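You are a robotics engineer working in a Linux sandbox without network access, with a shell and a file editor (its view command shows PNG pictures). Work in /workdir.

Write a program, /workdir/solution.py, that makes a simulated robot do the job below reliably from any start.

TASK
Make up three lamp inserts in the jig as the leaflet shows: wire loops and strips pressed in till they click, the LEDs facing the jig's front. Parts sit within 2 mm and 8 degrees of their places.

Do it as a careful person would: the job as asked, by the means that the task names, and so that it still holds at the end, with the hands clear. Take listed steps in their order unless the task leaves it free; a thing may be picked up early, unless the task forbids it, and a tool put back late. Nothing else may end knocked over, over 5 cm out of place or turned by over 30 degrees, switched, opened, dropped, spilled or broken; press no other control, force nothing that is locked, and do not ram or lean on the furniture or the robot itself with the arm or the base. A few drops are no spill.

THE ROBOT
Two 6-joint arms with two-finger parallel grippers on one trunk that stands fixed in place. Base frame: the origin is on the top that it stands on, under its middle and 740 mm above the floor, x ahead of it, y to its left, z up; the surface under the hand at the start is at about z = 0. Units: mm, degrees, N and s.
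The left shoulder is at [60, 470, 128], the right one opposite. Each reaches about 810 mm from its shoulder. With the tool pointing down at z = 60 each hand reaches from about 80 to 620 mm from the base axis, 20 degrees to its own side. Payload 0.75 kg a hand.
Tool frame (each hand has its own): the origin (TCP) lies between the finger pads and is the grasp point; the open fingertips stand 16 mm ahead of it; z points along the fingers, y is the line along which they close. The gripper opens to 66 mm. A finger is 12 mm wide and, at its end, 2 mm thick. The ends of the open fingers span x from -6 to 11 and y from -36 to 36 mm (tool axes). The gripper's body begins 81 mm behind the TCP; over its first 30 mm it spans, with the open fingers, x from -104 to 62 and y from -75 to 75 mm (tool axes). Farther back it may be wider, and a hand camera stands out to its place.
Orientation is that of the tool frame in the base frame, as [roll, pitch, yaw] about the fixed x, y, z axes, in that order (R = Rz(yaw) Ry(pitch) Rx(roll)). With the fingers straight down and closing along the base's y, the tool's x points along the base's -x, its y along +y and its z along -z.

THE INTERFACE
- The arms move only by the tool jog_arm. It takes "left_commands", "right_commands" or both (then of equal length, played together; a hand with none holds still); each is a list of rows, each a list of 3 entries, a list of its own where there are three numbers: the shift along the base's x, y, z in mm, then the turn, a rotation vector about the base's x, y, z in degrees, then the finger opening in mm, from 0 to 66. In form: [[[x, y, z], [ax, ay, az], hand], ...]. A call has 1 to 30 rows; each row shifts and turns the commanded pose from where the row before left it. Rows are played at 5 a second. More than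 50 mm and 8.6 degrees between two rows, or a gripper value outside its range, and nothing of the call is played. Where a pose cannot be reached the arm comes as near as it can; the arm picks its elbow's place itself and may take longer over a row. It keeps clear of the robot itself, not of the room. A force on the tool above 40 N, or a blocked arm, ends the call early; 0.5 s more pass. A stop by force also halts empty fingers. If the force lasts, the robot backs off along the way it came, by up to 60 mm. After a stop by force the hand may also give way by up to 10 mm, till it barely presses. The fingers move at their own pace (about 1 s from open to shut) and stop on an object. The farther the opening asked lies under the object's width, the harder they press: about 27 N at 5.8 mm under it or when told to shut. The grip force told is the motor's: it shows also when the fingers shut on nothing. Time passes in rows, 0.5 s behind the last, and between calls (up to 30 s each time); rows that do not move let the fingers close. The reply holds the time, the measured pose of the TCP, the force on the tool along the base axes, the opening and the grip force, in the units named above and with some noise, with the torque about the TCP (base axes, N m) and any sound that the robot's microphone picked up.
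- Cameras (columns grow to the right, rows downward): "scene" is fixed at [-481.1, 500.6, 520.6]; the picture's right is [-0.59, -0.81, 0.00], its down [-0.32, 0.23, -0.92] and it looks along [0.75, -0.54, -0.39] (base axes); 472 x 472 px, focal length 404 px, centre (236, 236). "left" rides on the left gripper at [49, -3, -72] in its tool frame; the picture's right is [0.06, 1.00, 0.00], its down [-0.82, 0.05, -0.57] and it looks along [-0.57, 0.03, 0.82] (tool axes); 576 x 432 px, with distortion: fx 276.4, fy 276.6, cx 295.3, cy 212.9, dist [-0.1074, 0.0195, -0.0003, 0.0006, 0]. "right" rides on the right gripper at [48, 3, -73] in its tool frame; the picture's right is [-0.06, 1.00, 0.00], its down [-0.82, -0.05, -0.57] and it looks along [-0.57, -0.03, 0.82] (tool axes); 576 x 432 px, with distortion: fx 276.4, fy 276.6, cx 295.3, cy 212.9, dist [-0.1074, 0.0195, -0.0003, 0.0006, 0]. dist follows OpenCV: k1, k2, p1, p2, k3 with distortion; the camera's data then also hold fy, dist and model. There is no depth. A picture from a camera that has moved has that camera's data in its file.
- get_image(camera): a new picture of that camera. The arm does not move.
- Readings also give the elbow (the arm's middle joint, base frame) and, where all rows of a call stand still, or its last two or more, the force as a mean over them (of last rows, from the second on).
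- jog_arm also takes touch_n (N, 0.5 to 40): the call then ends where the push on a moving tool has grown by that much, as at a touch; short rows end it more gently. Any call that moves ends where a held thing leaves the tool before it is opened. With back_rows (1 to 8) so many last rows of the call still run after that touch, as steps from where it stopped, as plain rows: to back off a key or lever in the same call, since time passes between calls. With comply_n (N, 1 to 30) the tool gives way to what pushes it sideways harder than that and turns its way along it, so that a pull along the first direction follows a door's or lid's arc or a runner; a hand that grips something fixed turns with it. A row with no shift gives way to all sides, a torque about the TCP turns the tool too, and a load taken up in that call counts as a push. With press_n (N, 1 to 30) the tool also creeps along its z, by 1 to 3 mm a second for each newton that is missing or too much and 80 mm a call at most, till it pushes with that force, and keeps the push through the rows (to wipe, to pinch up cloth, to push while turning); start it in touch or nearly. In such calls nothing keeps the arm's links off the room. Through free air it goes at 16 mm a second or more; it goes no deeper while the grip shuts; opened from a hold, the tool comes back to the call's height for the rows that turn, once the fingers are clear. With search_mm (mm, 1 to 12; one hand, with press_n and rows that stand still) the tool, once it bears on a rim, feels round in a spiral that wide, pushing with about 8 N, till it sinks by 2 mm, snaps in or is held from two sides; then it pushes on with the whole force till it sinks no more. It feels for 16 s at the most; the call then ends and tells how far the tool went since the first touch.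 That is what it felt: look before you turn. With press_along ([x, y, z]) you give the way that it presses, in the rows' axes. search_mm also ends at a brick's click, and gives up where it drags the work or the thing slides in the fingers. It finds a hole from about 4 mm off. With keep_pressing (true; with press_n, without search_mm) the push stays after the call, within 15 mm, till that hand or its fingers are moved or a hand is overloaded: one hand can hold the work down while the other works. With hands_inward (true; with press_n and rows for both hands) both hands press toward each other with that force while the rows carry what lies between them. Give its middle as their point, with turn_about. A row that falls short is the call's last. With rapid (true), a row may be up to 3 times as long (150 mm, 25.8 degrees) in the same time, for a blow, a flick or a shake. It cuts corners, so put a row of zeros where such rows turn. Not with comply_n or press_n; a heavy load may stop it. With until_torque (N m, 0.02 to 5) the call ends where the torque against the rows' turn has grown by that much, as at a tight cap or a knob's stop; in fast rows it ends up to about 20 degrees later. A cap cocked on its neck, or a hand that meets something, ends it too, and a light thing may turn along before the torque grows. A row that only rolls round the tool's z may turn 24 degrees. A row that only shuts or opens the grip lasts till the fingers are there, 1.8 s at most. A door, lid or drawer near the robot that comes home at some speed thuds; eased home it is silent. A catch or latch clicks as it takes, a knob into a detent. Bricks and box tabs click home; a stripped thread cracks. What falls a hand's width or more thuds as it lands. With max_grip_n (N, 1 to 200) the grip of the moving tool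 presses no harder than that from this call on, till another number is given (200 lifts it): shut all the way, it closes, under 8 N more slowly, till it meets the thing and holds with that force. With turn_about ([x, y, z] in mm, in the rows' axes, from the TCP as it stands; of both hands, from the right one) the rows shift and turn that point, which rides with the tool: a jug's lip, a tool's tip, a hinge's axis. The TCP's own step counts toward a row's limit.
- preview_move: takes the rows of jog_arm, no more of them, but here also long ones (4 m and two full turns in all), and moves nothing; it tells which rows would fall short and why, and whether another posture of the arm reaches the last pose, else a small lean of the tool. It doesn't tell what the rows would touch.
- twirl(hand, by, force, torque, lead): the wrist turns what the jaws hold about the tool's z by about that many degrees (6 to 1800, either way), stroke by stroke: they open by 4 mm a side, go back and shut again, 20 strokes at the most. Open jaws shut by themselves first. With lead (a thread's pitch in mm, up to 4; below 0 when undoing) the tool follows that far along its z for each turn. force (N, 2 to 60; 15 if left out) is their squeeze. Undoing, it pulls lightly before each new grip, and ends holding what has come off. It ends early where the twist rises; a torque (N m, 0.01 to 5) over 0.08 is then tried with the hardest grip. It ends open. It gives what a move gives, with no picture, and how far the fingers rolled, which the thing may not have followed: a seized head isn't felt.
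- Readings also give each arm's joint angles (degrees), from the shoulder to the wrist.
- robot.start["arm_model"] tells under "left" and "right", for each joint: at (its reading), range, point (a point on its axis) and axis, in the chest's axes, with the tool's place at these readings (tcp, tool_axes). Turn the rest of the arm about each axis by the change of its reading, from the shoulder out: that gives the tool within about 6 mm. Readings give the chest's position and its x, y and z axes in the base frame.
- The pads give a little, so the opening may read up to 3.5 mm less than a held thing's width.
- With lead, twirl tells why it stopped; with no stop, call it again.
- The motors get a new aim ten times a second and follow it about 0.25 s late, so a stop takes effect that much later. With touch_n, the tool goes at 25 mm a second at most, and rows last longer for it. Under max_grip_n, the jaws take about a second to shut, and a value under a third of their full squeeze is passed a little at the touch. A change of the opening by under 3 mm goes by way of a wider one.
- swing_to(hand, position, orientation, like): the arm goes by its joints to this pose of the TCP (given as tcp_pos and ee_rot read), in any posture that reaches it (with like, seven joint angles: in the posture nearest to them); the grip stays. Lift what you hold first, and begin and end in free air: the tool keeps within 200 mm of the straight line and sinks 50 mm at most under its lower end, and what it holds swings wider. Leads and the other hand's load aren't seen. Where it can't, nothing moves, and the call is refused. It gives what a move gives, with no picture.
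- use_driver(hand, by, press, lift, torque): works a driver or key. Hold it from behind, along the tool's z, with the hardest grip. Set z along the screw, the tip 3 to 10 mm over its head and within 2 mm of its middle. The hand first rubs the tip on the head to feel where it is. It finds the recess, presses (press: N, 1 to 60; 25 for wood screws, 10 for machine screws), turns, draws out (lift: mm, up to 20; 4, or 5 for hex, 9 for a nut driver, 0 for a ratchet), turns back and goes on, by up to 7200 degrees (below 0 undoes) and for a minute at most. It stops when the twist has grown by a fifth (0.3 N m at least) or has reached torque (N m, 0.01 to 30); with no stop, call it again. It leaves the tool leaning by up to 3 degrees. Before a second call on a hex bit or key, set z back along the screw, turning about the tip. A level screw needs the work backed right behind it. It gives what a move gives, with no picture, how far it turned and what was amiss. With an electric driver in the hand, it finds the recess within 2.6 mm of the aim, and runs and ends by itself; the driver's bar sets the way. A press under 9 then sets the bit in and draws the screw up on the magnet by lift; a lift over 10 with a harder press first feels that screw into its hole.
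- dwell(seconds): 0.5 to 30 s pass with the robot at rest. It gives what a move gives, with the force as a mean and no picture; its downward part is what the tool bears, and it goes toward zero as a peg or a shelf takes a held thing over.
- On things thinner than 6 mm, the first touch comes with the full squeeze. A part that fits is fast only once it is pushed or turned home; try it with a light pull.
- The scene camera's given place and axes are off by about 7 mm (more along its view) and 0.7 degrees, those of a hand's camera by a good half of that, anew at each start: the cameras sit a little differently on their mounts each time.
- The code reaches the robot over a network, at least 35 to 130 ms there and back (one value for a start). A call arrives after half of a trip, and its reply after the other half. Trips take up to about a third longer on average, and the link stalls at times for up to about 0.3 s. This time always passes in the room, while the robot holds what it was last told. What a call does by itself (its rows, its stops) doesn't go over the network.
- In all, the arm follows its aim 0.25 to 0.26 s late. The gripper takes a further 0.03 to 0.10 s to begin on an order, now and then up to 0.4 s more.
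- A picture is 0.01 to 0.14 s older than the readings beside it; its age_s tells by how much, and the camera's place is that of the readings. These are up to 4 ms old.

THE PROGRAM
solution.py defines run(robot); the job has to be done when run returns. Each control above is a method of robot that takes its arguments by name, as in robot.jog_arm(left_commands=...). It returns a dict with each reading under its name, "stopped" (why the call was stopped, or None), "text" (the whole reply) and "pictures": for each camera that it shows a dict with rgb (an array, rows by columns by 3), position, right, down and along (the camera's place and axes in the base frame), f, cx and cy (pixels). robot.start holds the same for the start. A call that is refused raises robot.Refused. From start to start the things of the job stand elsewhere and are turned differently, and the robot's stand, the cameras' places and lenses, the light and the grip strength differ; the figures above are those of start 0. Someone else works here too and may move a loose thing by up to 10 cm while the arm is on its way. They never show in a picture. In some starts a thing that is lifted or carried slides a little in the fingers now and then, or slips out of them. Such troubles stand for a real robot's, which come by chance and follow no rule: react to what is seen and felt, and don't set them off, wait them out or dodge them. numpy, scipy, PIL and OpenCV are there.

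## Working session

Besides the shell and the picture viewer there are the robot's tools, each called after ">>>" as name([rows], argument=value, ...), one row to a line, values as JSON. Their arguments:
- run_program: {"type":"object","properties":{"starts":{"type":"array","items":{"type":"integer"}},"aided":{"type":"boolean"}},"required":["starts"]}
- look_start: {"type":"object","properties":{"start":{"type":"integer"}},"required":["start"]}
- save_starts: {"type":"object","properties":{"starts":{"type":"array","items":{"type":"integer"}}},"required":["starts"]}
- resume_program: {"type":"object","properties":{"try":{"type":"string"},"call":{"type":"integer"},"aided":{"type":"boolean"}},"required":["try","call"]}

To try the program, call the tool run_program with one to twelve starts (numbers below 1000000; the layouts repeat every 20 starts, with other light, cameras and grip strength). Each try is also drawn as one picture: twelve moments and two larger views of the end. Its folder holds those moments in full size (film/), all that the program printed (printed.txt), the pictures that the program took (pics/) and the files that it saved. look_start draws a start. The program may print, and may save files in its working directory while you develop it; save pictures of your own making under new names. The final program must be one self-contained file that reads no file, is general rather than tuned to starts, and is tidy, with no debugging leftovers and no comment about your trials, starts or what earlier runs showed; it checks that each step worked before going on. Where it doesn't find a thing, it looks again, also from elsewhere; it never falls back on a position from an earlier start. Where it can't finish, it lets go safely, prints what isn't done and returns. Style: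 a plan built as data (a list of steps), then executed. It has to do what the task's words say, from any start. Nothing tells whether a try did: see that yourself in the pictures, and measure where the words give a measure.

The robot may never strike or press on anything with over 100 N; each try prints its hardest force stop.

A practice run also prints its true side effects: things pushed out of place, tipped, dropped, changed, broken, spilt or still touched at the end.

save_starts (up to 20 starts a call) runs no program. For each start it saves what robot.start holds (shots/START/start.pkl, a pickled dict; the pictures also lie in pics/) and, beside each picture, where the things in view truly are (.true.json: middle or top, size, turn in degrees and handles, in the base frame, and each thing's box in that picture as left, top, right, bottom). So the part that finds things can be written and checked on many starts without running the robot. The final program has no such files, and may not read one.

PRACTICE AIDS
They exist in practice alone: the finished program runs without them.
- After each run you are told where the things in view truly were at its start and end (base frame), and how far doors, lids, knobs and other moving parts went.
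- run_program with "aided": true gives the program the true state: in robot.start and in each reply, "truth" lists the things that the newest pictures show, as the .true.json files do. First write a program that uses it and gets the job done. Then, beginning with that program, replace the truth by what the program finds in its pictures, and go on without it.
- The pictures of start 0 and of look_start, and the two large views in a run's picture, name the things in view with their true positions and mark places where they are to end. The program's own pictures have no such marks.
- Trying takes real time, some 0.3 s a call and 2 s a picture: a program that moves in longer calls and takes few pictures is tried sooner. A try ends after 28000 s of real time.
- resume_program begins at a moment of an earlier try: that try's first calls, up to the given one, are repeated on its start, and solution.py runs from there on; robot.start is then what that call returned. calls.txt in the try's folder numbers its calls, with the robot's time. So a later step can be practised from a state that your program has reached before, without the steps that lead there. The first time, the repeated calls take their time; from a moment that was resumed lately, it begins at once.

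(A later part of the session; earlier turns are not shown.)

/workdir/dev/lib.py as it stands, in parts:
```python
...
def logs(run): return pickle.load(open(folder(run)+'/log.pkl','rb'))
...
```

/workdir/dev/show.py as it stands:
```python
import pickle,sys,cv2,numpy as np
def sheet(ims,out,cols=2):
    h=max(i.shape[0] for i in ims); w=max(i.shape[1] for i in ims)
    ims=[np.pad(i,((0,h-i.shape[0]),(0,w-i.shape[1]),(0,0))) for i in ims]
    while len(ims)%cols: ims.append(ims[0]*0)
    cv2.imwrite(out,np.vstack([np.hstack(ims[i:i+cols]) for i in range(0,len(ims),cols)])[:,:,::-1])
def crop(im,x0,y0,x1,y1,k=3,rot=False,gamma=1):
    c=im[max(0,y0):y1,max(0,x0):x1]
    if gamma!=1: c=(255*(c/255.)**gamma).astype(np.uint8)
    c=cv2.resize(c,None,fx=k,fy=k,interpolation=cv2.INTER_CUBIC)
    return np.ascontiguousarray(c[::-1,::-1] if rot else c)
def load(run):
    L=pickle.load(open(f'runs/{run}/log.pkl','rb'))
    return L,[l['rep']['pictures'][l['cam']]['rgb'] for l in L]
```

```bash
cd /workdir && cat src/e_room.py src/f_belief.py src/g_arm.py
```

```text
# ---------------------------------------------------------------- room to move

def box(x0, x1, y0, y1, z0, z1):
    """A box is the pose of its middle, with its half sizes in the last row."""
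    result = pose(((x0 + x1) / 2, (y0 + y1) / 2, (z0 + z1) / 2))
    result[3, :3] = (x1 - x0) / 2, (y1 - y0) / 2, (z1 - z0) / 2
    return result


def placed(at, boxes):
    """Boxes as they stand when their frame is at that pose, or at each of an array of poses."""
    boxes = np.reshape(boxes, (-1, 4, 4))
    frames = boxes.copy()
    frames[:, 3, :3] = 0
    result = at[..., None, :, :] @ frames
    result[..., 3, :3] = boxes[:, 3, :3]
    return result


def gaps(first, second):
    """The widest gap along any separating axis between each box of one array and its partner in the other."""
    back = np.swapaxes(first[:, :3, :3], 1, 2)
    r, t = back @ second[:, :3, :3], back @ (second[:, :3, 3:] - first[:, :3, 3:])
    size, a, b = np.abs(r), first[:, 3, :3, None], second[:, 3:, :3]
    faces = np.maximum((np.abs(t) - a - (size * b).sum(2, keepdims=True)).max((1, 2)),
                       (np.abs((r * t).sum(1)) - b[:, 0] - (size * a).sum(1)).max(1))
    i, j = [1, 2, 0], [2, 0, 1]
    edges = (np.abs(t[:, j] * r[:, i] - t[:, i] * r[:, j]) - a[:, i] * size[:, j] - a[:, j] * size[:, i]
             - b[..., i] * size[..., j] - b[..., j] * size[..., i])
    sines = np.sqrt(np.maximum(1 - r * r, 1e-4))
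    return np.maximum(faces, np.where(sines > 0.05, edges / sines, -np.inf).max((1, 2)))


def nearest(first, second, limit):
    """The least gap, up to a limit, between two sets of boxes, for each of several scenes."""
    def span(boxes):
        return (np.abs(boxes[..., :3, :3]) * boxes[..., 3:, :3]).sum(-1)

    apart = np.abs(first[:, :, None, :3, 3] - second[:, None, :, :3, 3]) - span(first)[:, :, None] - span(second)[:, None]
    scene, one, other = np.nonzero(apart.max(-1) < limit)
    result = np.full(len(first), float(limit))
    np.minimum.at(result, scene, gaps(first[scene, one], second[scene % len(second), other]))
    return result


def hand_boxes(opening):
    half = opening / 2
    return [box(-24, 24, -40, 40, -130, -100), box(-28, 28, -75, 75, -102, -78), box(-106, -24, -26, 26, -142, -78),
            box(24, 64, -14, 14, -100, -60), box(-22, 30, -half - 24, half + 24, -78, -45),
            box(-17, 20, -half - 18, half + 18, -45, -22), box(-12, 15, -half - 12, half + 12, -22, -4),
            box(-6, 10, -half - 6, half + 6, -4, 8)]


ARM_BOXES = {1: [box(-22, 22, -24, 24, 110, 270), box(-22, 88, -50, 50, 262, 326)],
             2: [box(-24, 24, -50, 50, -25, 60), box(-16, 16, -24, 24, 60, 150), box(-19, 19, -42, 42, 150, 200)],
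             3: [box(-22, 22, -38, 38, -100, 20)],
             4: [box(-36, 24, -32, 32, 0, 70)]}
ROBOT_BOXES = np.concatenate(
    [[box(-48, 48, -48, 48, 0, 70)], placed(pose((0, 0, 95), turn(Y * -18.5)), box(-30, 30, -30, 30, -40, 900))]
    + [placed(flat(x, y, 0, yaw), [box(-102, 102, -43, 43, 0, 14), box(-68, 68, -30, 30, 0, 90), box(-48, 48, -25, 25, 0, 175)])
       for x, y, _ in SHOULDER.values() for yaw in (0, 45, 90, 135)]
    + [placed(flat(x, y), box(-300, -90, -80, 80, 0, 75)) for x, y, _ in SHOULDER.values()])
SWEEP = np.array([9.0, 9.0, 8.0, 5.0, 6.0, 4.0])


def between(path, step=12.0):
    """Postures along a path of joint angles, so close that no point of the arm goes much over a step between two."""
    path = np.asarray(path, float)
    gone = np.r_[0, np.cumsum(np.linalg.norm(np.diff(path, axis=0) * SWEEP, axis=1) + 1e-9)]
    marks = np.union1d(gone, np.arange(0, gone[-1], step))
    return np.stack([np.interp(marks, gone, angles) for angles in path.T], 1)


class Room:
    """The obstacles to one arm with a given opening and load."""
    AMPLE = 30.0

    def __init__(self, side, obstacles, opening, load=()):
        self.side, self.obstacles, self.hand = side, np.asarray(obstacles)[None], [*hand_boxes(opening), *load]

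    def clearance(self, postures):
        """The least gap in each posture; below zero where the arm collides or a joint leaves its range."""
        postures = np.reshape(postures, (-1, 6))
        frames = links(self.side, postures)
        arm = np.concatenate([placed(frames[n], boxes) for n, boxes in ARM_BOXES.items()], 1)
        hand = placed(frames[5], self.hand)
        room = nearest(np.concatenate([arm, hand], 1), self.obstacles, self.AMPLE)
        own = nearest(hand[:, 1:], arm[:, :-1], 15.0) * self.AMPLE / 15.0
        return np.where(in_range(postures) < 0, -1.0, np.minimum(room, own))

    def route(self, start, goal):
        """A path of postures with as much clearance as can be found, or None."""
        ends, chance = np.array([start, goal]), np.random.default_rng(0)
        at_ends = self.clearance(ends)
        for wanted, gain, tries in ((24, 0.12, 150), (14, 0.04, 400), (7, 0.0, 1500)):
            def free(postures):
                away = np.linalg.norm((postures[:, None] - ends) * SWEEP, axis=2)
                return self.clearance(postures) >= np.minimum((at_ends - 2 + gain * away).min(1), wanted)

            path = grow(start, goal, free, chance, tries)
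            if path is not None:
                return shorten(path, free, chance)
        return None


def grow(start, goal, free, chance, tries):
    """Grows a random tree from each end until they meet."""
    def extend(tree, target, reach):
        postures, parents = tree
        nearest_one = int(np.argmin(np.linalg.norm((np.array(postures) - target) * SWEEP, axis=1)))
        line = between([postures[nearest_one], target])[1:]
        good = int(np.cumprod(free(line[:reach])).sum())
        if good:
            postures.append(line[good - 1])
            parents.append(nearest_one)
        return good == len(line), good > 0

    def back(tree):
        node, path = len(tree[0]) - 1, []
        while node >= 0:
            path.append(tree[0][node])
            node = tree[1][node]
        return path

    if free(between([start, goal])).all():
        return [start, goal]
    trees = [([start], [-1]), ([goal], [-1])]
    for attempt in range(tries):
        mine, other = trees[attempt % 2], trees[1 - attempt % 2]
        middle = mine[0][chance.integers(len(mine[0]))] if attempt % 4 < 2 else start + (goal - start) * chance.random()
        target = np.clip(middle + chance.normal(size=6) * (20, 25, 25, 25, 25, 35), LOWEST, HIGHEST)
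        if extend(mine, target, 20)[1] and extend(other, mine[0][-1], None)[0]:
            return back(trees[0])[::-1] + back(trees[1])[1:]
    return None


def shorten(path, free, chance):
    """Cuts corners of a path, in all joints or in some."""
    for attempt in range(60):
        path = between(path, 60.0)
        first, last = np.sort(chance.choice(len(path), 2, replace=False))
        part = path[first:last + 1]
        line = np.linspace(part[0], part[-1], len(part))
        cut = line[[0, -1]] if attempt % 2 else np.where(chance.random(6) < 0.5, line, part)
        if free(between(cut)).all():
            path = np.concatenate([path[:first], cut, path[last + 1:]])
        bends = np.linalg.norm(np.diff(np.diff(path, axis=0) / (1e-9 + np.linalg.norm(
            np.diff(path, axis=0), axis=1, keepdims=True)), axis=0), axis=1)
        path = path[np.r_[True, bends > 1e-3, True]]
    return path


# ---------------------------------------------------------------- what is known of the arms and the things

class Belief:
    """A Kalman filter over corrections to the joint readings, the cameras' mounts and the poses of things."""

    def __init__(self):
        self.mean, self.doubt = np.zeros(0), np.zeros((0, 0))

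    def add(self, sigmas):
        count = len(sigmas)
        self.mean, self.doubt = np.pad(self.mean, (0, count)), np.pad(self.doubt, (0, count))
        index = np.arange(len(self.mean) - count, len(self.mean))
        self.loosen(index, sigmas)
        return index

    def loosen(self, index, sigmas):
        self.doubt[index, index] += np.square(sigmas)

    def relation(self, first, second):
        """The pose of the second frame in the first, and how it changes with each correction."""
        at, slopes = inv(first.at) @ second.at, np.zeros((6, len(self.mean)))
        for n in np.setxor1d(first.depends, second.depends):
            self.mean[n] += 0.01
            slopes[:, n] = twist_of(inv(at) @ inv(first.at) @ second.at) / 0.01
            self.mean[n] -= 0.01
        return at, slopes

    def expect(self, first, second):
        """The pose of the second frame in the first, and its covariance."""
        at, slopes = self.relation(first, second)
        return at, slopes @ self.doubt @ slopes.T

    def learn(self, first, second, measured, noise, gate=45.0):
        """Takes in a measured pose of the second frame in the first, unless it is too much of a surprise."""
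        before = self.mean.copy()
        for _ in range(3):
            at, slopes = self.relation(first, second)
            surprise = twist_of(inv(at) @ measured) + slopes @ (self.mean - before)
            weight = np.linalg.inv(slopes @ self.doubt @ slopes.T + noise)
            gain = self.doubt @ slopes.T @ weight
            self.mean = before + gain @ surprise
        if surprise @ weight @ surprise > gate:
            self.mean = before
            return False
        self.doubt = self.doubt - gain @ slopes @ self.doubt
        self.doubt = (self.doubt + self.doubt.T) / 2
        return True


class Frame:
    """An uncertain pose in the frame of a parent, or in the base frame."""

    def __init__(self, belief, local, sigmas, parent=None):
        self.belief = belief
        self.put(local, sigmas, parent)

    def put(self, local, sigmas, parent=None):
        self.nominal, self.index, self.parent = local, self.belief.add(sigmas), parent

    @property
    def local(self):
        return self.nominal @ nudge(self.belief.mean[self.index])

    @property
    def at(self):
        return self.local if self.parent is None else self.parent.at @ self.local

    @property
    def depends(self):
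        return self.index if self.parent is None else np.r_[self.parent.depends, self.index]


# ---------------------------------------------------------------- moving an arm

SIGNS = {"left": np.array([-1, 1, 1, -1, 1, -1]), "right": np.ones(6)}
SCATTER = np.array([0.08, 0.06, 0.06, 0.12, 0.12, 0.08])
STIFFNESS = np.array([0.75, 4.6, 3.96, 0.175, 0.65, 0.18])
WIDE, TIP = 66.0, np.array([3.65, 0.0, 16.0])
# tolerances for the place (mm) and the turn (degrees) of a point of the tool, along the base's axes
FINE, FAIR, ROUGH = np.array([(0.4, 0.4, 1.0, 1.5, 1.5, 1.0), (0.8, 0.8, 0.9, 1.5, 1.5, 1.2), (1.5, 1.5, 2.0, 2.0, 2.0, 2.0)])
JOINT_SETS = np.array(list(itertools.product((0, 1), repeat=6)))[1:]


class Trouble(Exception):
    """A step didn't go as it should."""


def tool_in(reply, side):
    return pose(reply[side + "_tcp_pos"], Rotation.from_euler("xyz", reply[side + "_ee_rot"], degrees=True).as_matrix())


def joints_in(reply, side):
    """The joint angles that agree best with the told angles and the told pose, which are both rounded."""
    told = np.delete(reply[side + "_joint angles"], 2) * SIGNS[side]
    tool, rough, weights = tool_in(reply, side), forward(side, told), np.repeat([20.0, 15.0], 3)
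    effect = jacobian(side, told) * weights[:, None]
    off = np.r_[tool[:3, 3] - rough[:3, 3], turn_of(tool[:3, :3] @ rough[:3, :3].T)] * weights
    return told + np.linalg.solve(effect.T @ effect + 900 * np.eye(6), effect.T @ off)


class Posture:
    """An arm at one moment. `read` holds the joint angles that the motors tell, `joints` those taken for true."""

    def __init__(self, belief, side, depends, read):
        self.belief, self.side, self.depends = belief, side, depends
        self.note(read)

    def note(self, read):
        self.read, self.levers = read, jacobian(self.side, read)[2]

    def offsets(self, levers):
        constant, sag = self.belief.mean[self.depends].reshape(2, 6)
        return constant + sag * levers

    def as_read(self, joints):
        return joints - self.offsets(jacobian(self.side, joints)[2])

    @property
    def joints(self):
        return self.read + self.offsets(self.levers)

    @property
    def at(self):
        return forward(self.side, self.joints)


class Arm(Posture):
    """One arm. Friction makes each joint trail its aim by up to `play` degrees; `slack` is how far it trails now."""

    def __init__(self, robot, belief, side):
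        super().__init__(belief, side, belief.add([1.2] * 6 + [0, 0.03, 0.04, 0.08, 0.08, 0]), joints_in(robot.start, side))
        self.robot, self.opening, self.slack, self.heard = robot, WIDE, np.zeros(6), []
        self.take(robot.start)
        self.aim = self.last_look = self.read
        mount = inv(tool_in(robot.start, side)) @ View(robot.start["pictures"][side]).read
        self.camera = Frame(belief, mount, (3, 3, 3, 0.4, 0.4, 0.4), self)

    @property
    def play(self):
        return np.array([0.2, 0.08 * abs(self.levers[1]), 0.46, 0.15, 0.11, 0.17])

    def take(self, reply):
        self.reply = reply
        self.note(joints_in(reply, self.side))
        self.width, self.squeeze = reply[self.side + "_gripper_width"], reply[self.side + "_finger_force"]
        self.heard += [line for line in reply["text"].lower().splitlines() if "sound" in line]
        if reply["stopped"]:
            self.aim, self.slack = self.read, np.zeros(6)
            raise Trouble(f"the {self.side} arm was stopped: {reply['stopped']}")

    def swing(self, aim):
        """Gives the joints these aims exactly, which rows of poses can't do."""
        tool, before, sent, play = forward(self.side, aim), self.read, aim - self.aim, self.play
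        angles = Rotation.from_matrix(tool[:3, :3]).as_euler("xyz", degrees=True)
        self.take(self.robot.swing_to(hand=self.side, position=tool[:3, 3].tolist(), orientation=angles.tolist(),
                                      like=np.insert(aim * SIGNS[self.side], 2, 0).tolist()))
        moved = self.read - before
        slack = np.clip(self.slack + sent - moved, -play, play)
        self.aim, self.slack = aim, np.where(moved * sent > 0.03, (slack + np.sign(moved) * play) / 2, slack)

    def send(self, aims, **options):
        """Plays one row for each of these joint aims."""
        for first in range(0, len(aims), 30):
            part = np.array([self.aim, *aims[first:first + 30]])
            tools = forward(self.side, part)
            rows = [[(b[:3, 3] - a[:3, 3]).tolist(), turn_of(b[:3, :3] @ a[:3, :3].T).tolist(), float(self.opening)]
                    for a, b in zip(tools, tools[1:])]
            self.take(self.robot.jog_arm(**{self.side + "_commands": rows}, **options))
            for step in np.diff(part, axis=0):
                self.slack = np.clip(self.slack + step, -self.play, self.play)
            self.aim = part[-1]

    def follow(self, path, pace=1.0):
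        """Goes along a path of true joint angles that begins where the arm is, starting and ending gently."""
        path = between(path, 3.0)
        shift = np.linspace(self.aim - self.slack - path[0],
                            self.aim - self.slack - self.read + self.as_read(path[-1]) - path[-1], len(path))
        slack, play, aims = self.slack, self.play, [self.aim]
        for step, target in zip(np.diff(path, axis=0), (path + shift)[1:]):
            slack = np.clip(slack + 6 * step, -play, play)
            aims.append(target + slack)
        tools = forward(self.side, np.array(aims))
        shifts = np.linalg.norm(np.diff(tools[:, :3, 3], axis=0), axis=1)
        turns = np.linalg.norm(np.diff(tools[:, :3, :3], axis=0), axis=(1, 2)) * np.degrees(1) / np.sqrt(2)
        gone = np.r_[0, np.cumsum(np.maximum(shifts / 44, turns / 8) / pace + 1e-9)]
        speeds = np.ones(0)
        while speeds.sum() < gone[-1]:
            count = np.arange(1, len(speeds) + 2)
            speeds = np.minimum(1, 0.35 * np.minimum(count, count[::-1]))
        marks = np.cumsum(speeds) * gone[-1] / speeds.sum()
        self.send(np.stack([np.interp(marks, gone, angles) for angles in np.transpose(aims)], 1))

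    def glide(self, tool, pace=0.4):
        """Goes straight to a pose of the tool."""
        here = self.at
        shift, spin = tool[:3, 3] - here[:3, 3], turn_of(tool[:3, :3] @ here[:3, :3].T)
        tools = [pose(here[:3, 3] + shift * share, turn(spin * share) @ here[:3, :3]) for share in np.linspace(0, 1, 9)]
        path = inverse(self.side, np.array(tools))
        if in_range(path).min() < -4 or np.abs(np.diff(path, axis=0)).max() > 25:
            raise Trouble(f"the {self.side} arm can't go straight on")
        self.follow(path, pace)

    def error(self, tool, point):
        here = self.at
        return np.r_[apply(tool, point) - apply(here, point), turn_of(tool[:3, :3] @ here[:3, :3].T)]

    def advance(self, steps):
        """Turns the joints by these small angles, first taking up the slack of those that have to move."""
        before = self.read
        self.swing(self.aim + steps + (np.sign(steps) * self.play - self.slack) * (steps != 0))
        DEBUG(2, "      dq", steps, "got", self.read - before, self.reply["time_s"])

    def step(self, tool, point, tolerance):
        """One short move toward a pose. Each joint that moves adds scatter, the more so if it reverses, so few do."""
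        effect = jacobian(self.side, self.joints, point) / tolerance[:, None]
        wanted, effects = self.error(tool, point) / tolerance, effect * JOINT_SETS[:, None]
        steps = np.linalg.solve(effects.transpose(0, 2, 1) @ effects + 0.05 * np.eye(6), (wanted @ effects)[..., None])[..., 0]
        scatter = (SCATTER + 0.12 * np.abs(np.sign(steps) * self.play - self.slack)) * JOINT_SETS * np.linalg.norm(effect, axis=0)
        DEBUG(2, "    step", wanted * tolerance)
        self.advance(steps[np.argmin(np.square(steps @ effect.T - wanted).sum(1) + 0.6 * np.square(scatter).sum(1))])

    def shoulder_turn(self, joints, point, height):
        """The turn of the shoulder alone that raises a point of the tool by that much."""
        return np.eye(6)[1] * height / jacobian(self.side, joints, point)[2, 1]

    def settle(self, tool, point, tolerance, tries=8):
        """Brings a point of the tool to where it is in that pose. Tells how many tolerances it is still off."""
        while (off := np.abs(self.error(tool, point) / tolerance).max()) > 1 and tries:
            self.step(tool, point, tolerance)
            tries -= 1
        DEBUG(2, "   settled", self.error(tool, point), tries)
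        return off

    def bearing(self, force, point):
        """How far the aims must lead the joints for a point of the tool to push with that force."""
        return np.degrees(force @ jacobian(self.side, self.joints, point)[:3]) / 1000 / STIFFNESS

    def set_opening(self, opening, **options):
        self.opening = opening
        self.send([self.aim], **options)

    def photo(self):
        return Photo(self, self.robot.get_image(camera=self.side)["pictures"][self.side])


class Photo(View):
    """A view from the camera of an arm at rest. Its pose follows what is learnt about the arm later on."""

    def __init__(self, arm, shot):
        super().__init__(shot)
        self.arm, self.width, self.inside = arm, arm.width, self.usable
        self.posture, self.depends = Posture(arm.belief, arm.side, arm.depends, arm.read), arm.camera.depends
        self.hide_fingers()

    @property
    def at(self):
        return self.posture.at @ self.arm.camera.local

    def hide_fingers(self):
        quads = apply(inv(self.arm.camera.local), finger_shape(self.width).quads)
        fingers = rasterise(quads, self.f, self.centre, *self.size)[0] >= 0
        self.usable = self.inside & (cv2.dilate(fingers.astype(np.uint8), np.ones((3, 3), np.uint8)) == 0)

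    @cached_property
    def features(self):
        """Maps of how much bluer than the table a pixel is, and whether it is pale or of the table's colour."""
        logs = np.log(np.maximum(cv2.GaussianBlur(self.image, (0, 0), 1.0), 0.02))
        sample = logs[::4, ::4][self.usable[::4, ::4]]
        tint = sample[:, 2] - sample[:, 0]
        red, green, blue = np.moveaxis(logs - np.median(sample[tint <= np.percentile(tint, 25)], 0), -1, 0)
        tint = blue - red

        def ramp(values, none, full):
            return np.clip((values - none) / (full - none), 0, 1)

        maps = {"blue": ramp(tint, 0, 0.6), "wood": ramp(tint, 0.18, 0.1) * ramp(red, -0.6, -0.45),
                "pale": ramp(tint, 0.08, 0.24) * ramp(green - (red + blue) / 2, -0.13, -0.07) * ramp(blue, 0.05, 0.3)}
        return {name: np.where(self.usable, values, np.nan).astype(np.float32) for name, values in maps.items()}
```

```bash
cd /workdir && cat src/h_things.py src/i_bench.py
```

```text
# ---------------------------------------------------------------- the things of the job, and how to find them

CELL = 4.0
GRID = np.stack(np.meshgrid(np.arange(-160, 860, CELL), np.arange(-640, 880, CELL), [0.0], indexing="ij"), -1)[:, :, 0]
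STANDING = (25, 25, 0.2, 0.1, 0.1, 6)


class Kind:
    """A shape, the boxes to keep clear of, and pairs of points at which a feature is high and low."""

    def __init__(self, name, shape, boxes, feature=None, probes=(), height=0.0):
        self.name, self.shape, self.boxes = name, shape, np.reshape(boxes, (-1, 4, 4))
        self.feature, self.probes, self.height = feature, np.array(probes, float), height


def rim_probes(high, low, z, count):
    return np.stack([circle(high, z, count)[1:], circle(low, z, count)[1:]], 1)


def around_seats(seats, probes):
    return np.concatenate([apply(seat, probes) for seat in seats])


def leaflet_probes():
    def on_face(up, y):
        return 0.454 * up, y, 0.891 * up

    foot = [(on_face(9, y), (-8, y, 0)) for y in np.linspace(-195, 195, 9)]
    sides = [(on_face(up, 203 * sign), on_face(up, 218 * sign)) for up in (9, 45, 90, 160, 230, 288) for sign in (1, -1)]
    return foot + sides + [(on_face(288, y), on_face(306, y)) for y in np.linspace(-195, 195, 5)]


RING = Kind("ring", ring_shape(), [])
JIG = Kind("jig", plate_shape(), [box(-52, 44, -140, 140, -12, 7)], "blue",
           around_seats(RINGS, np.concatenate([rim_probes(24.5, 14, 5, 6), rim_probes(24.5, 35, 5, 7)])), BOARD_TOP)
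LOOP_RACK = Kind("loop rack", rack_shape((52, 74.7), (3.42, 10.63), (1.1, 8.4), 5.28, LOOP_HOLDERS),
                 [box(-52, 52, -75, 75, -12, 6)], "blue",
                 around_seats(LOOP_HOLDERS, [((0, y / 8, 5), (x, y, 5)) for x, y in ((22, 0), (-22, 0), (0, 26), (0, -26))]), BOARD_TOP)
STRIP_RACK = Kind("strip rack", rack_shape((24, 84), (4.4, 9.5), (1.6, 6.5), 28.2, STRIP_HOLDERS),
                  [box(-24, 24, -84, 84, -12, 0), box(-5, 5, -68, 68, 0, 29)], "blue",
                  around_seats(STRIP_HOLDERS, [((0, 0, 14), (x, y, 14)) for x, y in ((24, 0), (-24, 0), (0, 29), (0, -29))]), BOARD_TOP)
LEAFLET = Kind("leaflet", leaflet_shape(),
               [*placed(pose(rotation=turn(Y * -63)), box(-5, 302, -218, 218, -70, 6)), box(50, 200, -218, 218, 0, 60)],
               "pale", leaflet_probes())
CAP = Kind("cap", cap_shape(), [box(-21, 25, -19, 19, 0, 4), box(-15, 15, -13, 13, 0, 13), box(-4, 4, -8, 8, 0, 21.5)], "pale",
           np.concatenate([rim_probes(17, 30, 4, 12), rim_probes(8, 34, 4, 5)]))
LOOP = Kind("loop", loop_shape(), [box(-2, 2, -8, 8, 0, 25)])
STRIP = Kind("strip", strip_shape(), [box(-3, 3, -6, 6, 0, 90), box(-7, 7, -11, 11, 90, 292)])


class Thing(Frame):
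    def __init__(self, kind, belief, local, sigmas, parent=None):
        super().__init__(belief, local, sigmas, parent)
        self.kind = kind


def layer(photo, feature, height, farthest=750.0):
    """A feature of a photo as it shows on the grid at one height; NaN where it doesn't."""
    points = apply(inv(photo.at), GRID + Z * height)
    pixels = photo.pixels(points).astype(np.float32)
    pixels[(points[..., 2] < 30) | (np.linalg.norm(points, axis=-1) > farthest)] = -9
    return cv2.remap(photo.features[feature], pixels, None, cv2.INTER_NEAREST, borderValue=np.nan)


def votes(photo, kind, yaws):
    """For each yaw and each place on the grid, the mean contrast between a kind's probes."""
    layers = {z: layer(photo, kind.feature, z + kind.height) for z in np.unique(kind.probes[..., 2])}
    margin = int(np.linalg.norm(kind.probes[..., :2], axis=-1).max() / CELL) + 2
    layers = {z: np.pad(values, margin, constant_values=np.nan) for z, values in layers.items()}
    result = np.zeros((len(yaws), *GRID.shape[:2]), np.float32)
    for total, yaw in zip(result, yaws):
        corners = np.rint(apply(flat(0, 0, 0, yaw), kind.probes)[..., :2] / CELL).astype(int) + margin
        for pair, heights in zip(corners, kind.probes[..., 2]):
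            high, low = (layers[z][x:x + GRID.shape[0], y:y + GRID.shape[1]] for (x, y), z in zip(pair, heights))
            total += cv2.patchNaNs(high - low, 0)
    return result / len(kind.probes)


def peaks(scores, yaws, height, count):
    """The best scores and their poses, no two close together."""
    best, found = scores.max(0), []
    for _ in range(count):
        x, y = np.unravel_index(best.argmax(), best.shape)
        found.append((float(best[x, y]), flat(*GRID[x, y, :2], height, yaws[scores[:, x, y].argmax()])))
        best[max(x - 7, 0):x + 8, max(y - 7, 0):y + 9] = 0
    return found


def covered(boxes, margin):
    """The places on the grid that lie under any of these boxes, if it comes near the table."""
    result = np.zeros(GRID.shape[:2], bool)
    for each in boxes:
        result |= (np.abs((GRID + 5 * Z - each[:3, 3]) @ each[:3, :3]) < each[3, :3] + margin).all(-1)
    return result


def extent(photo, shape, at):
    """How large a shape shows in a photo, in pixels, and the share of it that can be used."""
    points = apply(at, shape.corners[::3])
    pixels = np.rint(photo.pixels(points)).astype(int)
    inside = (points[:, 2] > 20) & (pixels >= 0).all(1) & (pixels < photo.size).all(1)
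    if not inside.any():
        return 0.0, 0.0
    span = np.ptp(np.clip(pixels[points[:, 2] > 20], 0, photo.size), axis=0)
    return float(np.sqrt(span.prod())), photo.usable[pixels[inside, 1], pixels[inside, 0]].sum() / len(points)


def locate(photo, shape, guess, doubt, around=()):
    """Matches a shape to a photo, first sliding it about if the guess is too vague."""
    size, share = extent(photo, shape, guess)
    if share < 0.2:
        return Match(guess)
    fine, start = max(1.0, size / 120), None
    reach = 3 * np.sqrt(np.trace(doubt[:3, :3]) / 2) * photo.f / max(guess[2, 3], 50)
    if reach > 2.5 * fine:
        start, _ = slide(photo, shape, guess, min(reach + 2, 70), fine * (1.6 if size > 60 else 1), around)
    shrinks = (2 * fine, fine) if size > 50 else (fine,)
    return match(photo, shape, guess, 6 * doubt + spread(*[0.4] * 6), shrinks, around, start)


def noise_of(found):
    """The covariance of a match, with what the model's flaws add."""
    far, axes = norm(found.at[:3, 3]), found.at[:3, :3]
    sight = axes.T @ found.at[:3, 3] / far
    flaws = spread(*[0.08 + 0.0007 * far] * 3, *[0.15 + 25 / np.sqrt(found.area + 1)] * 3)
    flaws[:3, :3] += np.outer(sight, sight) * (far * (0.002 + 0.25 / np.sqrt(found.area + 1))) ** 2
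    return np.linalg.inv(found.information + np.eye(6) * 1e-4) + flaws


# ---------------------------------------------------------------- the bench as a whole

DOWN = np.diag([-1.0, 1.0, -1.0])
ALOFT, TABLE = 350.0, box(-2000, 2000, -2000, 2000, -100, 0)
# side, bearing and distance from the shoulder, lean of the tool, and its roll
LOOKOUTS = [("left", -45, 380, 30, 150), ("left", -10, 260, 0, 45), ("left", -50, 320, 0, -45),
            ("right", 60, 330, 10, 0), ("right", 40, 260, 0, 0), ("right", 30, 380, 30, -150),
            ("left", -60, 340, 10, 0), ("left", 0, 260, 30, -150), ("left", -75, 300, 0, -90),
            ("right", 70, 380, 15, -150), ("left", -20, 400, 25, 90), ("left", -40, 260, 0, 120)]
# each fixture, what stands in it, where, and how loosely
FIXTURES = [(JIG, RING, RINGS, (0.2, 0.2, 0.1, 0.1, 0.1, 0.3)), (LOOP_RACK, LOOP, LOOP_HOLDERS, (0.6, 0.6, 0.1, 1.5, 3, 2)),
            (STRIP_RACK, STRIP, STRIP_HOLDERS, (0.4, 0.4, 0.1, 0.8, 0.8, 2))]
NEXT_WORKPLACE = [box(-90, 400, -700, -190, 0, 110), box(110, 400, -700, -230, 0, 280)]
RESTS = {"left": (-10, 260, 0, 0), "right": (15, 260, 0, 0)}


def aloft(side, bearing, distance, lean, roll):
    facing = turn(Z * bearing)
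    return pose(SHOULDER[side] * [1, 1, 0] + facing @ (distance, 0, ALOFT), facing @ turn(Y * -lean) @ DOWN @ turn(Z * roll))


class Bench:
    """The two arms and all that is known of the things around them."""

    def __init__(self, robot):
        self.belief = Belief()
        self.arms = {side: Arm(robot, self.belief, side) for side in SHOULDER}
        self.things, self.photos = [], []
        self.walls = [box(-900, 900, 595, 900, 0, 900)]
        self.unknown = [box(240, 900, -900, 900, 30, 305), box(-900, 900, -900, 900, 30, 100)]

    def all(self, kind):
        return [thing for thing in self.things if thing.kind is kind]

    def add(self, kind, local, sigmas, parent=None):
        self.things.append(Thing(kind, self.belief, local, sigmas, parent))
        return self.things[-1]

    def held(self, arm):
        return next((thing for thing in self.things if thing.parent is arm), None)

    # ---- moving

    def other(self, arm):
        return next(each for each in self.arms.values() if each is not arm)

    def obstacles(self, without=()):
        """The boxes of all that stands still."""
        boxes = [placed(thing.at, thing.kind.boxes) for thing in self.things if thing not in without]
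        return np.concatenate([ROBOT_BOXES, self.walls + self.unknown, *boxes])

    def room(self, arm):
        other, held = self.other(arm), self.held(arm)
        frames = links(other.side, other.joints)
        boxes = [placed(frames[n], parts) for n, parts in {**ARM_BOXES, 5: hand_boxes(other.opening)}.items()]
        load = placed(held.local, held.kind.boxes) if held else ()
        return Room(arm.side, np.concatenate([self.obstacles([held]), [TABLE], *boxes]), arm.opening, load)

    def travel(self, arm, tool, pace=1.0):
        path = self.room(arm).route(arm.joints, inverse(arm.side, tool))
        if path is None:
            raise Trouble(f"the {arm.side} arm has no free way")
        arm.follow(path, pace)

    def rise(self, arm):
        """Takes a hand straight up over all that stands on the bench, leaning it outward as far as that takes."""
        here, across = arm.at, turn(Z * arm.joints[0]) @ Y
        tools = [pose((*here[:2, 3], max(here[2, 3], ALOFT)), turn(-across * lean) @ here[:3, :3]) for lean in range(0, 60, 10)]
        arm.glide(max(tools, key=lambda tool: min(in_range(inverse(arm.side, tool)), 12)), 0.7)

    def look_out(self, side, *lookout):
        self.travel(self.arms[side], aloft(side, *lookout))
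        return self.arms[side].photo()

    def park(self, arm):
        self.travel(arm, aloft(arm.side, *RESTS[arm.side]))

    # ---- seeing

    def scenery(self, photo, shape, at, without=()):
        """The other things that show near a shape, with their poses in the camera's frame."""
        def bounds(points):
            pixels = photo.pixels(points)
            return pixels.min(0), pixels.max(0)

        (low, high), camera, bodies = bounds(apply(at, shape.corners)), inv(photo.at), []
        for thing in self.things:
            if thing not in without and thing.kind is not LEAFLET:
                there = camera @ thing.at
                points = apply(there, thing.kind.shape.corners)
                first, last = bounds(points)
                if points[:, 2].max() > 20 and (first < high + 8).all() and (last > low - 8).all():
                    bodies.append((thing.kind.shape, there))
        return bodies

    def measure(self, photo, thing, least=0.3):
        """Matches a thing where it is expected, and learns from that. Tells whether it was there."""
        guess, doubt = self.belief.expect(photo, thing)
        found = locate(photo, thing.kind.shape, guess, doubt, self.scenery(photo, thing.kind.shape, guess, [thing]))
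        good = found.score > least and self.belief.learn(photo, thing, found.at, noise_of(found))
        DEBUG(3, "measure", photo, thing, guess, doubt, found, good)
        return good

    def look(self, arm, *things):
        """Takes a photo and measures these things in it. Tells for each whether it was there."""
        self.photo = arm.photo()
        self.belief.loosen(arm.depends[:6], 0.03 + 0.02 * np.sqrt(np.abs(arm.read - arm.last_look)))
        arm.last_look = arm.read
        return [self.measure(self.photo, thing) for thing in things]

    def calibrate_mount(self, arm, photos):
        found = fit_fingers(photos, photos[0].width, inv(arm.camera.local))
        if found is None or not self.belief.learn(arm.camera, arm, found, spread(0.3, 0.1, 0.35, 0.15, 0.25, 0.15)):
            raise Trouble(f"the {arm.side} camera doesn't show its fingers")
        for photo in photos:
            photo.hide_fingers()

    def find_fixture(self, kind, parts, seats, sigmas):
        """Looks for a fixture in the photos, and adds it with the parts that stand in it."""
        yaws, whole = np.arange(-40, 41, 4), Shape().join(kind.shape, np.eye(4))
        for seat in seats if parts is RING else ():
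            whole.join(parts.shape, seat)

        def seek(photo, guess, doubt):
            return locate(photo, whole, guess, doubt, [(parts.shape, guess @ seat) for seat in seats if parts is not RING])

        hints = [(score, at, photo) for photo in self.photos for score, at in peaks(votes(photo, kind, yaws), yaws, kind.height, 2)]
        tried = [(score, seek(photo, inv(photo.at) @ at, spread(4, 4, 8, 1.2, 1.2, 2)), at, photo)
                 for score, at, photo in sorted(hints, key=lambda hint: -hint[0])[:4]]
        score, found, at, photo = max(tried, key=lambda each: each[0] * each[1].score)
        DEBUG(1, kind.name, [(round(t[0], 2), round(t[1].score, 2), t[2][:2, 3]) for t in tried])
        if score < 0.2 or found.score < 0.25:
            return
        fixture = self.add(kind, at, STANDING)
        for seat in seats:
            self.add(parts, seat, sigmas, fixture)
        self.belief.learn(photo, fixture, found.at, noise_of(found))
        for other in self.photos:
            if other is not photo and extent(other, whole, inv(other.at) @ fixture.at)[1] > 0.55:
                found = seek(other, *self.belief.expect(other, fixture))
                if found.score > 0.3:
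                    self.belief.learn(other, fixture, found.at, noise_of(found))

    def find_leaflet(self):
        yaws = np.arange(-36, 37, 2)
        score, at = peaks(sum(votes(photo, LEAFLET, yaws) for photo in self.photos), yaws, 0, 1)[0]
        DEBUG(1, "leaflet", score)
        if score > 0.6:
            self.add(LEAFLET, at, STANDING)

    def find_walls(self):
        """Takes all that lies beyond the table's far and left edges for walls."""
        wood = np.array([layer(photo, "wood", 0) for photo in self.photos])
        seen, wooden = (~np.isnan(wood)).sum(0), np.nansum(wood, 0)
        xs, ys = GRID[:, 0, 0], GRID[0, :, 1]

        def edge(places, seen, wooden):
            return places[(wooden > 0.45 * seen) & (wooden > 12)].max(initial=595)

        left = edge(ys, seen[xs > 150][:100].sum(0), wooden[xs > 150][:100].sum(0))
        far = edge(xs, seen[:, (ys > 330) & (ys < left)].sum(1), wooden[:, (ys > 330) & (ys < left)].sum(1))
        self.walls = [box(-900, 1200, left + 4, 1200, 0, 900), box(far + 4, 1200, -1200, 1200, 0, 900)]

    def recognise_cap(self, photo, near, without=()):
        """Matches a cap that stands near a place, whichever way it is turned."""
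        camera, reach = inv(photo.at), 9 * photo.f / norm(near - photo.at[:3, 3])
        around = self.scenery(photo, CAP.shape, camera @ pose(near), without)
        shrink = max(1.0, extent(photo, CAP.shape, camera @ pose(near))[0] / 40)
        slid = [slide(photo, CAP.shape, camera @ flat(*near, yaw), reach, shrink, around) for yaw in range(0, 360, 15)]
        first, second = sorted(slid, key=lambda each: -each[1])[:2]
        guesses = first[0], first[0] @ flat(0, 0, 0, 180), second[0]
        return max((locate(photo, CAP.shape, guess, spread(0.5, 0.5, 0.5, 0.5, 0.5, 4), around) for guess in guesses),
                   key=lambda found: found.score)

    def find_caps(self, photos):
        """Adds the caps on the table that show in these photos and aren't known yet."""
        taken = covered(self.obstacles(), 12)
        hints = [(score, at[:3, 3], photo) for photo in photos for score, at in peaks(votes(photo, CAP, [0]) * ~taken, [0], 0, 4)]
        hints.sort(key=lambda hint: norm(hint[1] - hint[2].at[:3, 3]) / max(hint[0], 0.01))
        for score, near, photo in hints:
            if score > 0.35 and len(self.all(CAP)) < 3 and all(norm(cap.at[:3, 3] - near) > 35 for cap in self.all(CAP)):
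                found = self.recognise_cap(photo, near)
                DEBUG(1, "cap", round(score, 2), round(found.score, 2), (photo.at @ found.at)[:3, 3], yaw_of(photo.at @ found.at))
                if found.score > 0.68:
                    self.belief.learn(photo, self.add(CAP, flat(*near, yaw_of(photo.at @ found.at)), STANDING), found.at, noise_of(found))

    def survey(self):
        """Looks over the bench from one lookout after another, until all that the job needs is found."""
        for arm in self.arms.values():
            arm.swing(arm.read)
        for arm in self.arms.values():
            self.rise(arm)
        for lookout in LOOKOUTS[:6]:
            self.photos.append(self.look_out(*lookout))
        for arm in self.arms.values():
            self.calibrate_mount(arm, [photo for photo in self.photos if photo.arm is arm])
        fresh = self.photos
        for lookout in [*LOOKOUTS[6:], None]:
            for fixture in FIXTURES:
                if not self.all(fixture[0]):
                    self.find_fixture(*fixture)
            if not self.all(LEAFLET):
                self.find_leaflet()
            self.find_walls()
            self.find_caps(fresh)
            if lookout is None or len(self.all(CAP)) == 3 and all(self.all(kind) for kind in (JIG, LOOP_RACK, STRIP_RACK, LEAFLET)):
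                break
            fresh = [self.look_out(*lookout)]
            self.photos = self.photos + fresh
        missing = [kind.name for kind in (JIG, LOOP_RACK, STRIP_RACK, LEAFLET) if not self.all(kind)]
        if missing:
            raise Trouble("not found: " + ", ".join(missing))
        self.unknown = list(placed(self.all(LOOP_RACK)[0].at, NEXT_WORKPLACE))
```

```bash
cd /workdir && cat src/j_grasps.py src/k_work.py dev/lib.py dev/seen.py dev/layouts.py /tmp/a.py
```

```text
# ---------------------------------------------------------------- choosing a hand and a grasp

STANDOFF = 55.0


class Grasp:
    """A pose of the tool in a part's frame, with the middle of the fingers' ends at `tip`.

    The tool leans about the line along which it closes; a positive lean puts its camera beneath.
    """

    def __init__(self, yaw, lean, tip, width, cost):
        self.tool = pose(tip, turn(Z * yaw) @ turn(Y * -lean) @ DOWN) @ pose(-TIP)
        self.lean, self.width, self.cost = lean, width, cost


class Handling:
    """How a part is held and put in. It meets its holder `mouth` mm above its seat, and is pressed with up to `push` N."""

    def __init__(self, grasps, lift, mouth, push, clicks):
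        self.grasps, self.lift, self.mouth, self.push, self.clicks = grasps, lift, mouth, push, clicks


def dip(lean):
    return 5 * abs(np.sin(np.radians(lean)))


HANDLING = {
    CAP: Handling([Grasp(yaw, lean, Z * (low + dip(lean)), width, ((lean - 5) / 25) ** 2 + cost)
                   for yaws, low, width, cost in (((90, 270), 14.2, 6.36, 0.2), ((0, 180), 6.0, 25.5, 0.0))
                   for yaw in yaws for lean in range(-30, 61, 10)], 30, 6.5, 4, False),
    LOOP: Handling([Grasp(yaw, lean, Z * 17.4, 1.9, ((lean - 15) / 20) ** 2)
                    for yaw in (90, 270) for lean in range(-30, 51, 5)], 30, 5.0, 24, True),
    STRIP: Handling([Grasp(yaw, lean, turn(Z * yaw) @ (2.5, 0, height), 1.8, ((lean - 64) / 15) ** 2 + ((height - 50) / 20) ** 2)
                     for yaw in (90, 270) for lean in range(60, 91, 4) for height in range(45, 100, 8)], 45, 14.0, 24, True)}


def backed(tool, distance):
    return tool @ pose(-Z * distance)


def effort(bench, arm, kind, at, without):
    """How awkward each of a kind's grasps is for an arm, with the part at that pose; infinite where it won't do."""
    handling = HANDLING[kind]
    tools = at @ np.array([grasp.tool for grasp in handling.grasps])
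    joints = inverse(arm.side, np.array([tools, pose(Z * handling.lift) @ tools, backed(tools, STANDOFF)]))
    margin = np.where(np.ptp(joints, axis=0).max(1) < 50, in_range(joints).min(0), -1)
    near = [thing for thing in bench.things if thing.kind is not LEAFLET and norm((thing.at - at)[:2, 3]) < 30]
    obstacles = np.concatenate([bench.obstacles([*without, *near]), [pose(-Z * 6) @ TABLE]])
    gap = np.full(len(tools), -1.0)
    for width in {grasp.width for grasp in handling.grasps}:
        these = (margin > 0) & np.array([grasp.width == width for grasp in handling.grasps])
        gap[these] = Room(arm.side, obstacles, width + 14).clearance(joints[:, these]).reshape(3, -1).min(0)
    cost = np.square(np.maximum(0, 14 - margin) / 7) + np.square(np.maximum(0, 16 - gap) / 5)
    return np.where(gap > 3, cost, np.inf)


def choose(bench, parts, goals):
    """The least awkward way to take one of these parts to one of these poses: its cost, arm, part, grasp and goal."""
    kind, options = parts[0].kind, []
    grasps = HANDLING[kind].grasps
    for arm in bench.arms.values():
        setting = [effort(bench, arm, kind, goal, []) for goal in goals]
        for part in parts:
            taking = effort(bench, arm, kind, part.at, [part]) + [grasp.cost for grasp in grasps]
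            options += [((taking + cost).min(), arm, part, grasps[(taking + cost).argmin()], goal) for cost, goal in zip(setting, goals)]
    return min(options, key=lambda option: option[0])


# ---------------------------------------------------------------- taking a part and putting it in

IN_HAND = (0.15, 0.6, 0.6, 1.5, 1.0, 1.0)
SEATED = (0.4, 0.4, 0.5, 1.0, 1.0, 2.0)


def pick_up(bench, arm, part, grasp):
    arm.opening = grasp.width + 14
    bench.travel(arm, backed(part.at @ grasp.tool, STANDOFF))
    for distance in (13, 0):
        if not bench.look(arm, part)[0]:
            raise Trouble(f"the {part.kind.name} isn't where it was")
        arm.settle(backed(part.at @ grasp.tool, distance), TIP, FAIR * (2.5 if distance else 1), 5)
    before = inv(arm.at) @ part.at
    arm.set_opening(0)
    DEBUG(1, "shut", arm.width, arm.squeeze, twist_of(grasp.tool @ before), twist_of(grasp.tool @ inv(arm.at) @ part.at))
    off = twist_of(grasp.tool @ before)
    part.put(inv(grasp.tool) @ nudge(off * ((0, 1, 1, 1, 0, 0) if grasp.width < 20 else (1, 0, 1, 0, 1, 0))), IN_HAND, arm)
    arm.glide(pose(Z * HANDLING[part.kind].lift) @ arm.at, 0.2)


def put_in(bench, arm, part, grasp, holder, seat):
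    handling = HANDLING[part.kind]

    def over(height):
        """The tool's pose from which the shoulder alone lowers the part by that height into the holder's mouth."""
        entered = inverse(arm.side, holder.at @ seat @ pose(Z * (handling.mouth - 1)) @ inv(part.local))
        return forward(arm.side, entered + arm.shoulder_turn(entered, part.local[:3, 3], height + 1))

    bench.travel(arm, over(30))
    bench.look(arm, part, holder)
    arm.settle(over(7), part.local[:3, 3], ROUGH)
    bench.look(arm, part, holder)
    point = part.local[:3, 3]
    arm.settle(over(2.5), point, FINE)
    bench.look(arm, part, holder)
    point = part.local[:3, 3]
    arm.settle(over(2.5), point, FINE)
    droop = arm.aim - arm.slack - arm.read

    def left():
        return arm.error(holder.at @ seat @ inv(part.local), point)

    arm.advance(arm.shoulder_turn(arm.joints, point, left()[2] + handling.mouth - 3))
    DEBUG(1, "entered", left(), arm.heard, arm.reply[arm.side + "_ft_force"])
    for _ in range(int(handling.mouth / 3)):
        arm.advance(np.linalg.solve(jacobian(arm.side, arm.joints, point), (0, 0, -3, 0, 0, 0)))
        DEBUG(1, "down", left(), arm.heard, arm.reply[arm.side + "_ft_force"])
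    bench.look(arm, part, holder)
    base = arm.aim
    for force in np.arange(3, handling.push + 1, 3):
        if arm.heard:
            break
        arm.swing(base + arm.bearing(-Z * force, point))
        DEBUG(1, "press", force, left(), arm.heard, arm.reply[arm.side + "_ft_force"])
    arm.heard = []
    arm.swing(arm.read + droop)
    arm.slack = np.zeros(6)
    DEBUG(1, "eased", left(), arm.heard, arm.reply[arm.side + "_ft_force"])
    bench.look(arm, part, holder)
    arm.set_opening(grasp.width + 6)
    part.put(seat, SEATED, holder)
    arm.glide(backed(arm.at, 35), 0.2)
    bench.look(arm, holder, part)
    DEBUG(1, "seated", twist_of(inv(seat) @ part.local))


def fit(bench, kind, holder, seat):
    parts = [part for part in bench.all(kind) if part.parent is None or part.parent.kind in (LOOP_RACK, STRIP_RACK)]
    cost, arm, part, grasp, _ = choose(bench, parts, [holder.at @ seat])
    DEBUG(1, "chosen", kind.name, cost, arm.side, part.at[:3, 3], grasp.lean, grasp.width, grasp.tool[:3, 3])
    if np.isinf(cost):
        raise Trouble("no way")
    bench.park(bench.other(arm))
    pick_up(bench, arm, part, grasp)
    put_in(bench, arm, part, grasp, holder, seat)


def fit_cap(bench, ring):
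    fit(bench, CAP, bench.all(RING)[ring], np.eye(4))


def cap_in(bench, ring):
    return next(cap for cap in bench.all(CAP) if cap.parent is bench.all(RING)[ring])


def fit_loop(bench, ring, side):
    fit(bench, LOOP, cap_in(bench, ring), pose((side * POST_X, 0, POST_TOP - 5)))


def fit_strip(bench, ring):
    fit(bench, STRIP, cap_in(bench, ring), pose((0, 0, TOWER_TOP - 14)))


PLAN = ([(Bench.survey,)] + [(fit_cap, ring) for ring in (0, 1, 2)]
        + [(fit_loop, ring, side) for ring in (2, 1, 0) for side in (-1, 1)] + [(fit_strip, ring) for ring in (0, 1, 2)])
import pickle,time,sys,os,json,glob
for f in sorted(glob.glob('/workdir/src/*.py')): exec(compile(open(f).read(),f,'exec'))
LAST,LOUD,RESUME=99,1,''
for f in ('dev/show.py','dev/layouts.py','dev/harness.py'): exec(open('/workdir/'+f).read())
t=open('/workdir/dev/tools.py').read()
exec(t[t.index('def overlay'):t.index('def light_blob')]); exec(t[t.index('def calibrate'):t.index('def crude_mask')]); exec(t[t.index('def tcp_of'):])
KINDS={v.name:v for v in list(globals().values()) if isinstance(v,Kind)}
def folder(run): return glob.glob(f'/workdir/runs/{run}*')[0]
def logs(run): return pickle.load(open(folder(run)+'/log.pkl','rb'))
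def view_of(L,call):
    n,k,r=L[call]; return View(r['pictures'][k['camera']])
# seen.py RUN FIRST LAST [kind] : overlays of the measurements between two calls
exec(open('/workdir/dev/lib.py').read())
L,M=logs(sys.argv[1]); ims=[]
for m in M:
    if int(sys.argv[2])<=m[0]<=int(sys.argv[3]) and (len(sys.argv)<5 or m[1] in sys.argv[4].split(',')):
        ims.append(lab(overlay(view_of(L,m[0]),[(KINDS[m[1]].shape,m[3])],size=230),f'{m[0]} {m[1]} {m[4]:.2f} {m[5]}'))
sheet(ims,'/workdir/view/a.png',3)
import json,glob,pickle,numpy as np
SHIFT={0:(0,0),1:(-50,50),2:(-50,50),3:(0,0),4:(0,150),5:(0,0),6:(50,50),7:(50,0),8:(50,100),9:(0,100),10:(50,100),11:(50,0),12:(-50,0),13:(50,50),14:(0,50),15:(50,0),16:(50,100),17:(0,50),18:(0,0),19:(50,150)}
def things(s):
    t={}
    for f in glob.glob(f'/workdir/shots/{s}/pics/*.true.json'):
        d=json.load(open(f))
        for o in (d if isinstance(d,list) else d.get('things',d)):
            t[(o['name'],tuple(o['centre']))]=o
    return list(t.values())
exec(open('dev/lib.py').read())
class Fake:
    def __init__(s,L): s.start=L[0][2]
for run in sys.argv[1:]:
    L,S=shots_of(run); t0=time.time(); print('==',run)
    b=BENCH=Bench(Fake(L)); P=[]
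    for n,k,r in L[1:]:
        if n=='get_image': b.arms[k['camera']].take(prev); P.append(Photo(b.arms[k['camera']],r['pictures'][k['camera']]))
        else: prev=r
    b.photos=[P[i] for i in (1,2,3,5,6,7)]
    for a in b.arms.values(): b.calibrate_mount(a,[p for p in b.photos if p.arm is a])
    for f in FIXTURES: b.find_fixture(*f)
    b.find_leaflet(); b.find_walls(); b.find_caps(b.photos); b.unknown = list(placed(b.all(LOOP_RACK)[0].at, NEXT_WORKPLACE))
    save_state(f'/tmp/s_{run}.pkl',b); b=load_state(f'/tmp/s_{run}.pkl'); t0=time.time()
    for ring in b.all(RING):
        for cap in b.all(CAP):
            c=choose(b,[cap],[ring.at]); print(ring.at[:2,3],cap.at[:2,3],round(c[0],1),c[1].side,c[3].lean,c[3].width)
        c=choose(b,b.all(LOOP),[ring.at@pose((-POST_X,0,5))]); print('loop',round(c[0],1),c[1].side,c[3].lean)
        c=choose(b,b.all(STRIP),[ring.at@pose((0,0,7))]); print('strip',round(c[0],1),c[1].side,c[3].lean,c[3].tool[2,3])
    print(time.time()-t0)
```

```bash
cd /workdir && ls runs/ runs/012_start0 view; cat > /tmp/t.py <<'E'
exec(open('dev/lib.py').read())
L,M=logs('012')
for c in list(range(152,166)):
    n,k,r=L[c]
    print(c,n,[x for x in r.keys() if not x.startswith(('left','right','chest'))], r['stopped'])
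print(L[158][2]['text'])
import collections
C=collections.Counter()
for c,(n,k,r) in L.items():
    for line in r['text'].splitlines():
        C[line.split(':')[0][:60]]+=1
print(C.most_common(60))
E
python3 /tmp/t.py
```

```text
runs/:
002_start1
003_start0
004_start4
005_start4
006_start4
007_start1
008_start0
008_start11
008_start12
008_start14
008_start19
008_start2
008_start9
009_start0
010_start0
010_start5
011_start0
012_start0

runs/012_start0:
calls.txt
film
film.png
log.pkl
notes.txt
pics
printed.txt
solution.py
state1.pkl
state2.pkl
state3.pkl
state4.pkl
state5.pkl
state6.pkl

view:
a.png
b.png
s0.png
s1.png
s2.png
scenes0.png
scenes1.png
152 swing_to ['stopped', 'text', 'time_s', 'pictures'] None
153 swing_to ['stopped', 'text', 'time_s', 'pictures'] None
154 swing_to ['stopped', 'text', 'time_s', 'pictures'] None
155 swing_to ['stopped', 'text', 'time_s', 'pictures'] None
156 get_image ['stopped', 'text', 'taken', 'pictures'] None
157 swing_to ['stopped', 'text', 'time_s', 'heard', 'pictures'] None
158 swing_to ['stopped', 'text', 'time_s', 'pictures'] None
159 swing_to ['stopped', 'text', 'time_s', 'pictures'] None
160 swing_to ['stopped', 'text', 'time_s', 'pictures'] None
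161 swing_to ['stopped', 'text', 'time_s', 'pictures'] None
162 swing_to ['stopped', 'text', 'time_s', 'pictures'] None
163 swing_to ['stopped', 'text', 'time_s', 'pictures'] None
164 swing_to ['stopped', 'text', 'time_s', 'pictures'] None
165 swing_to ['stopped', 'text', 'time_s', 'pictures'] None
time_s: 190.2
left_tcp_pos: [315.6, 428.2, 348.3]
left_ee_rot: [179.6, -0.8, 170.9]
left_ft_force: [1.3, 0.1, 0.3]
left_moment: [0.0, -0.01, 0.04]
left_gripper_width: 31.7
left_finger_force: 0.1
left_joint angles: [9.6, -14.1, 0.0, 81.7, -0.5, 113.3, 0.3]
left_elbow: [45.0, 473.0, 434.0]
right_tcp_pos: [274.0, 100.6, 58.0]
right_ee_rot: [179.5, 19.0, -91.0]
right_ft_force: [-2.5, -7.0, 6.0]
right_moment: [0.2, -0.02, -0.12]
right_gripper_width: 1.4
right_finger_force: 26.7
right_joint angles: [67.0, 44.8, 0.0, 55.1, 8.4, 62.8, -24.8]
right_elbow: [159.2, -236.0, 299.1]
chest position: [-0.1, 0.1, 128.1]
chest axes: [[1.0, 0.0, 0.0001], [0.0, 1.0, 0.0], [-0.0001, 0.0, 1.0]]
[('time_s', 160), ('left_tcp_pos', 160), ('left_ee_rot', 160), ('left_ft_force', 160), ('left_moment', 160), ('left_gripper_width', 160), ('left_finger_force', 160), ('left_joint angles', 160), ('left_elbow', 160), ('right_tcp_pos', 160), ('right_ee_rot', 160), ('right_ft_force', 160), ('right_moment', 160), ('right_gripper_width', 160), ('right_finger_force', 160), ('right_joint angles', 160), ('right_elbow', 160), ('chest position', 160), ('chest axes', 160), ('taken', 46), ("left joints allow a turn about the tool's z of", 24), ("right joints allow a turn about the tool's z of", 19), ('left_mean force', 10), ('right_mean force', 10), ('heard', 2)]
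```

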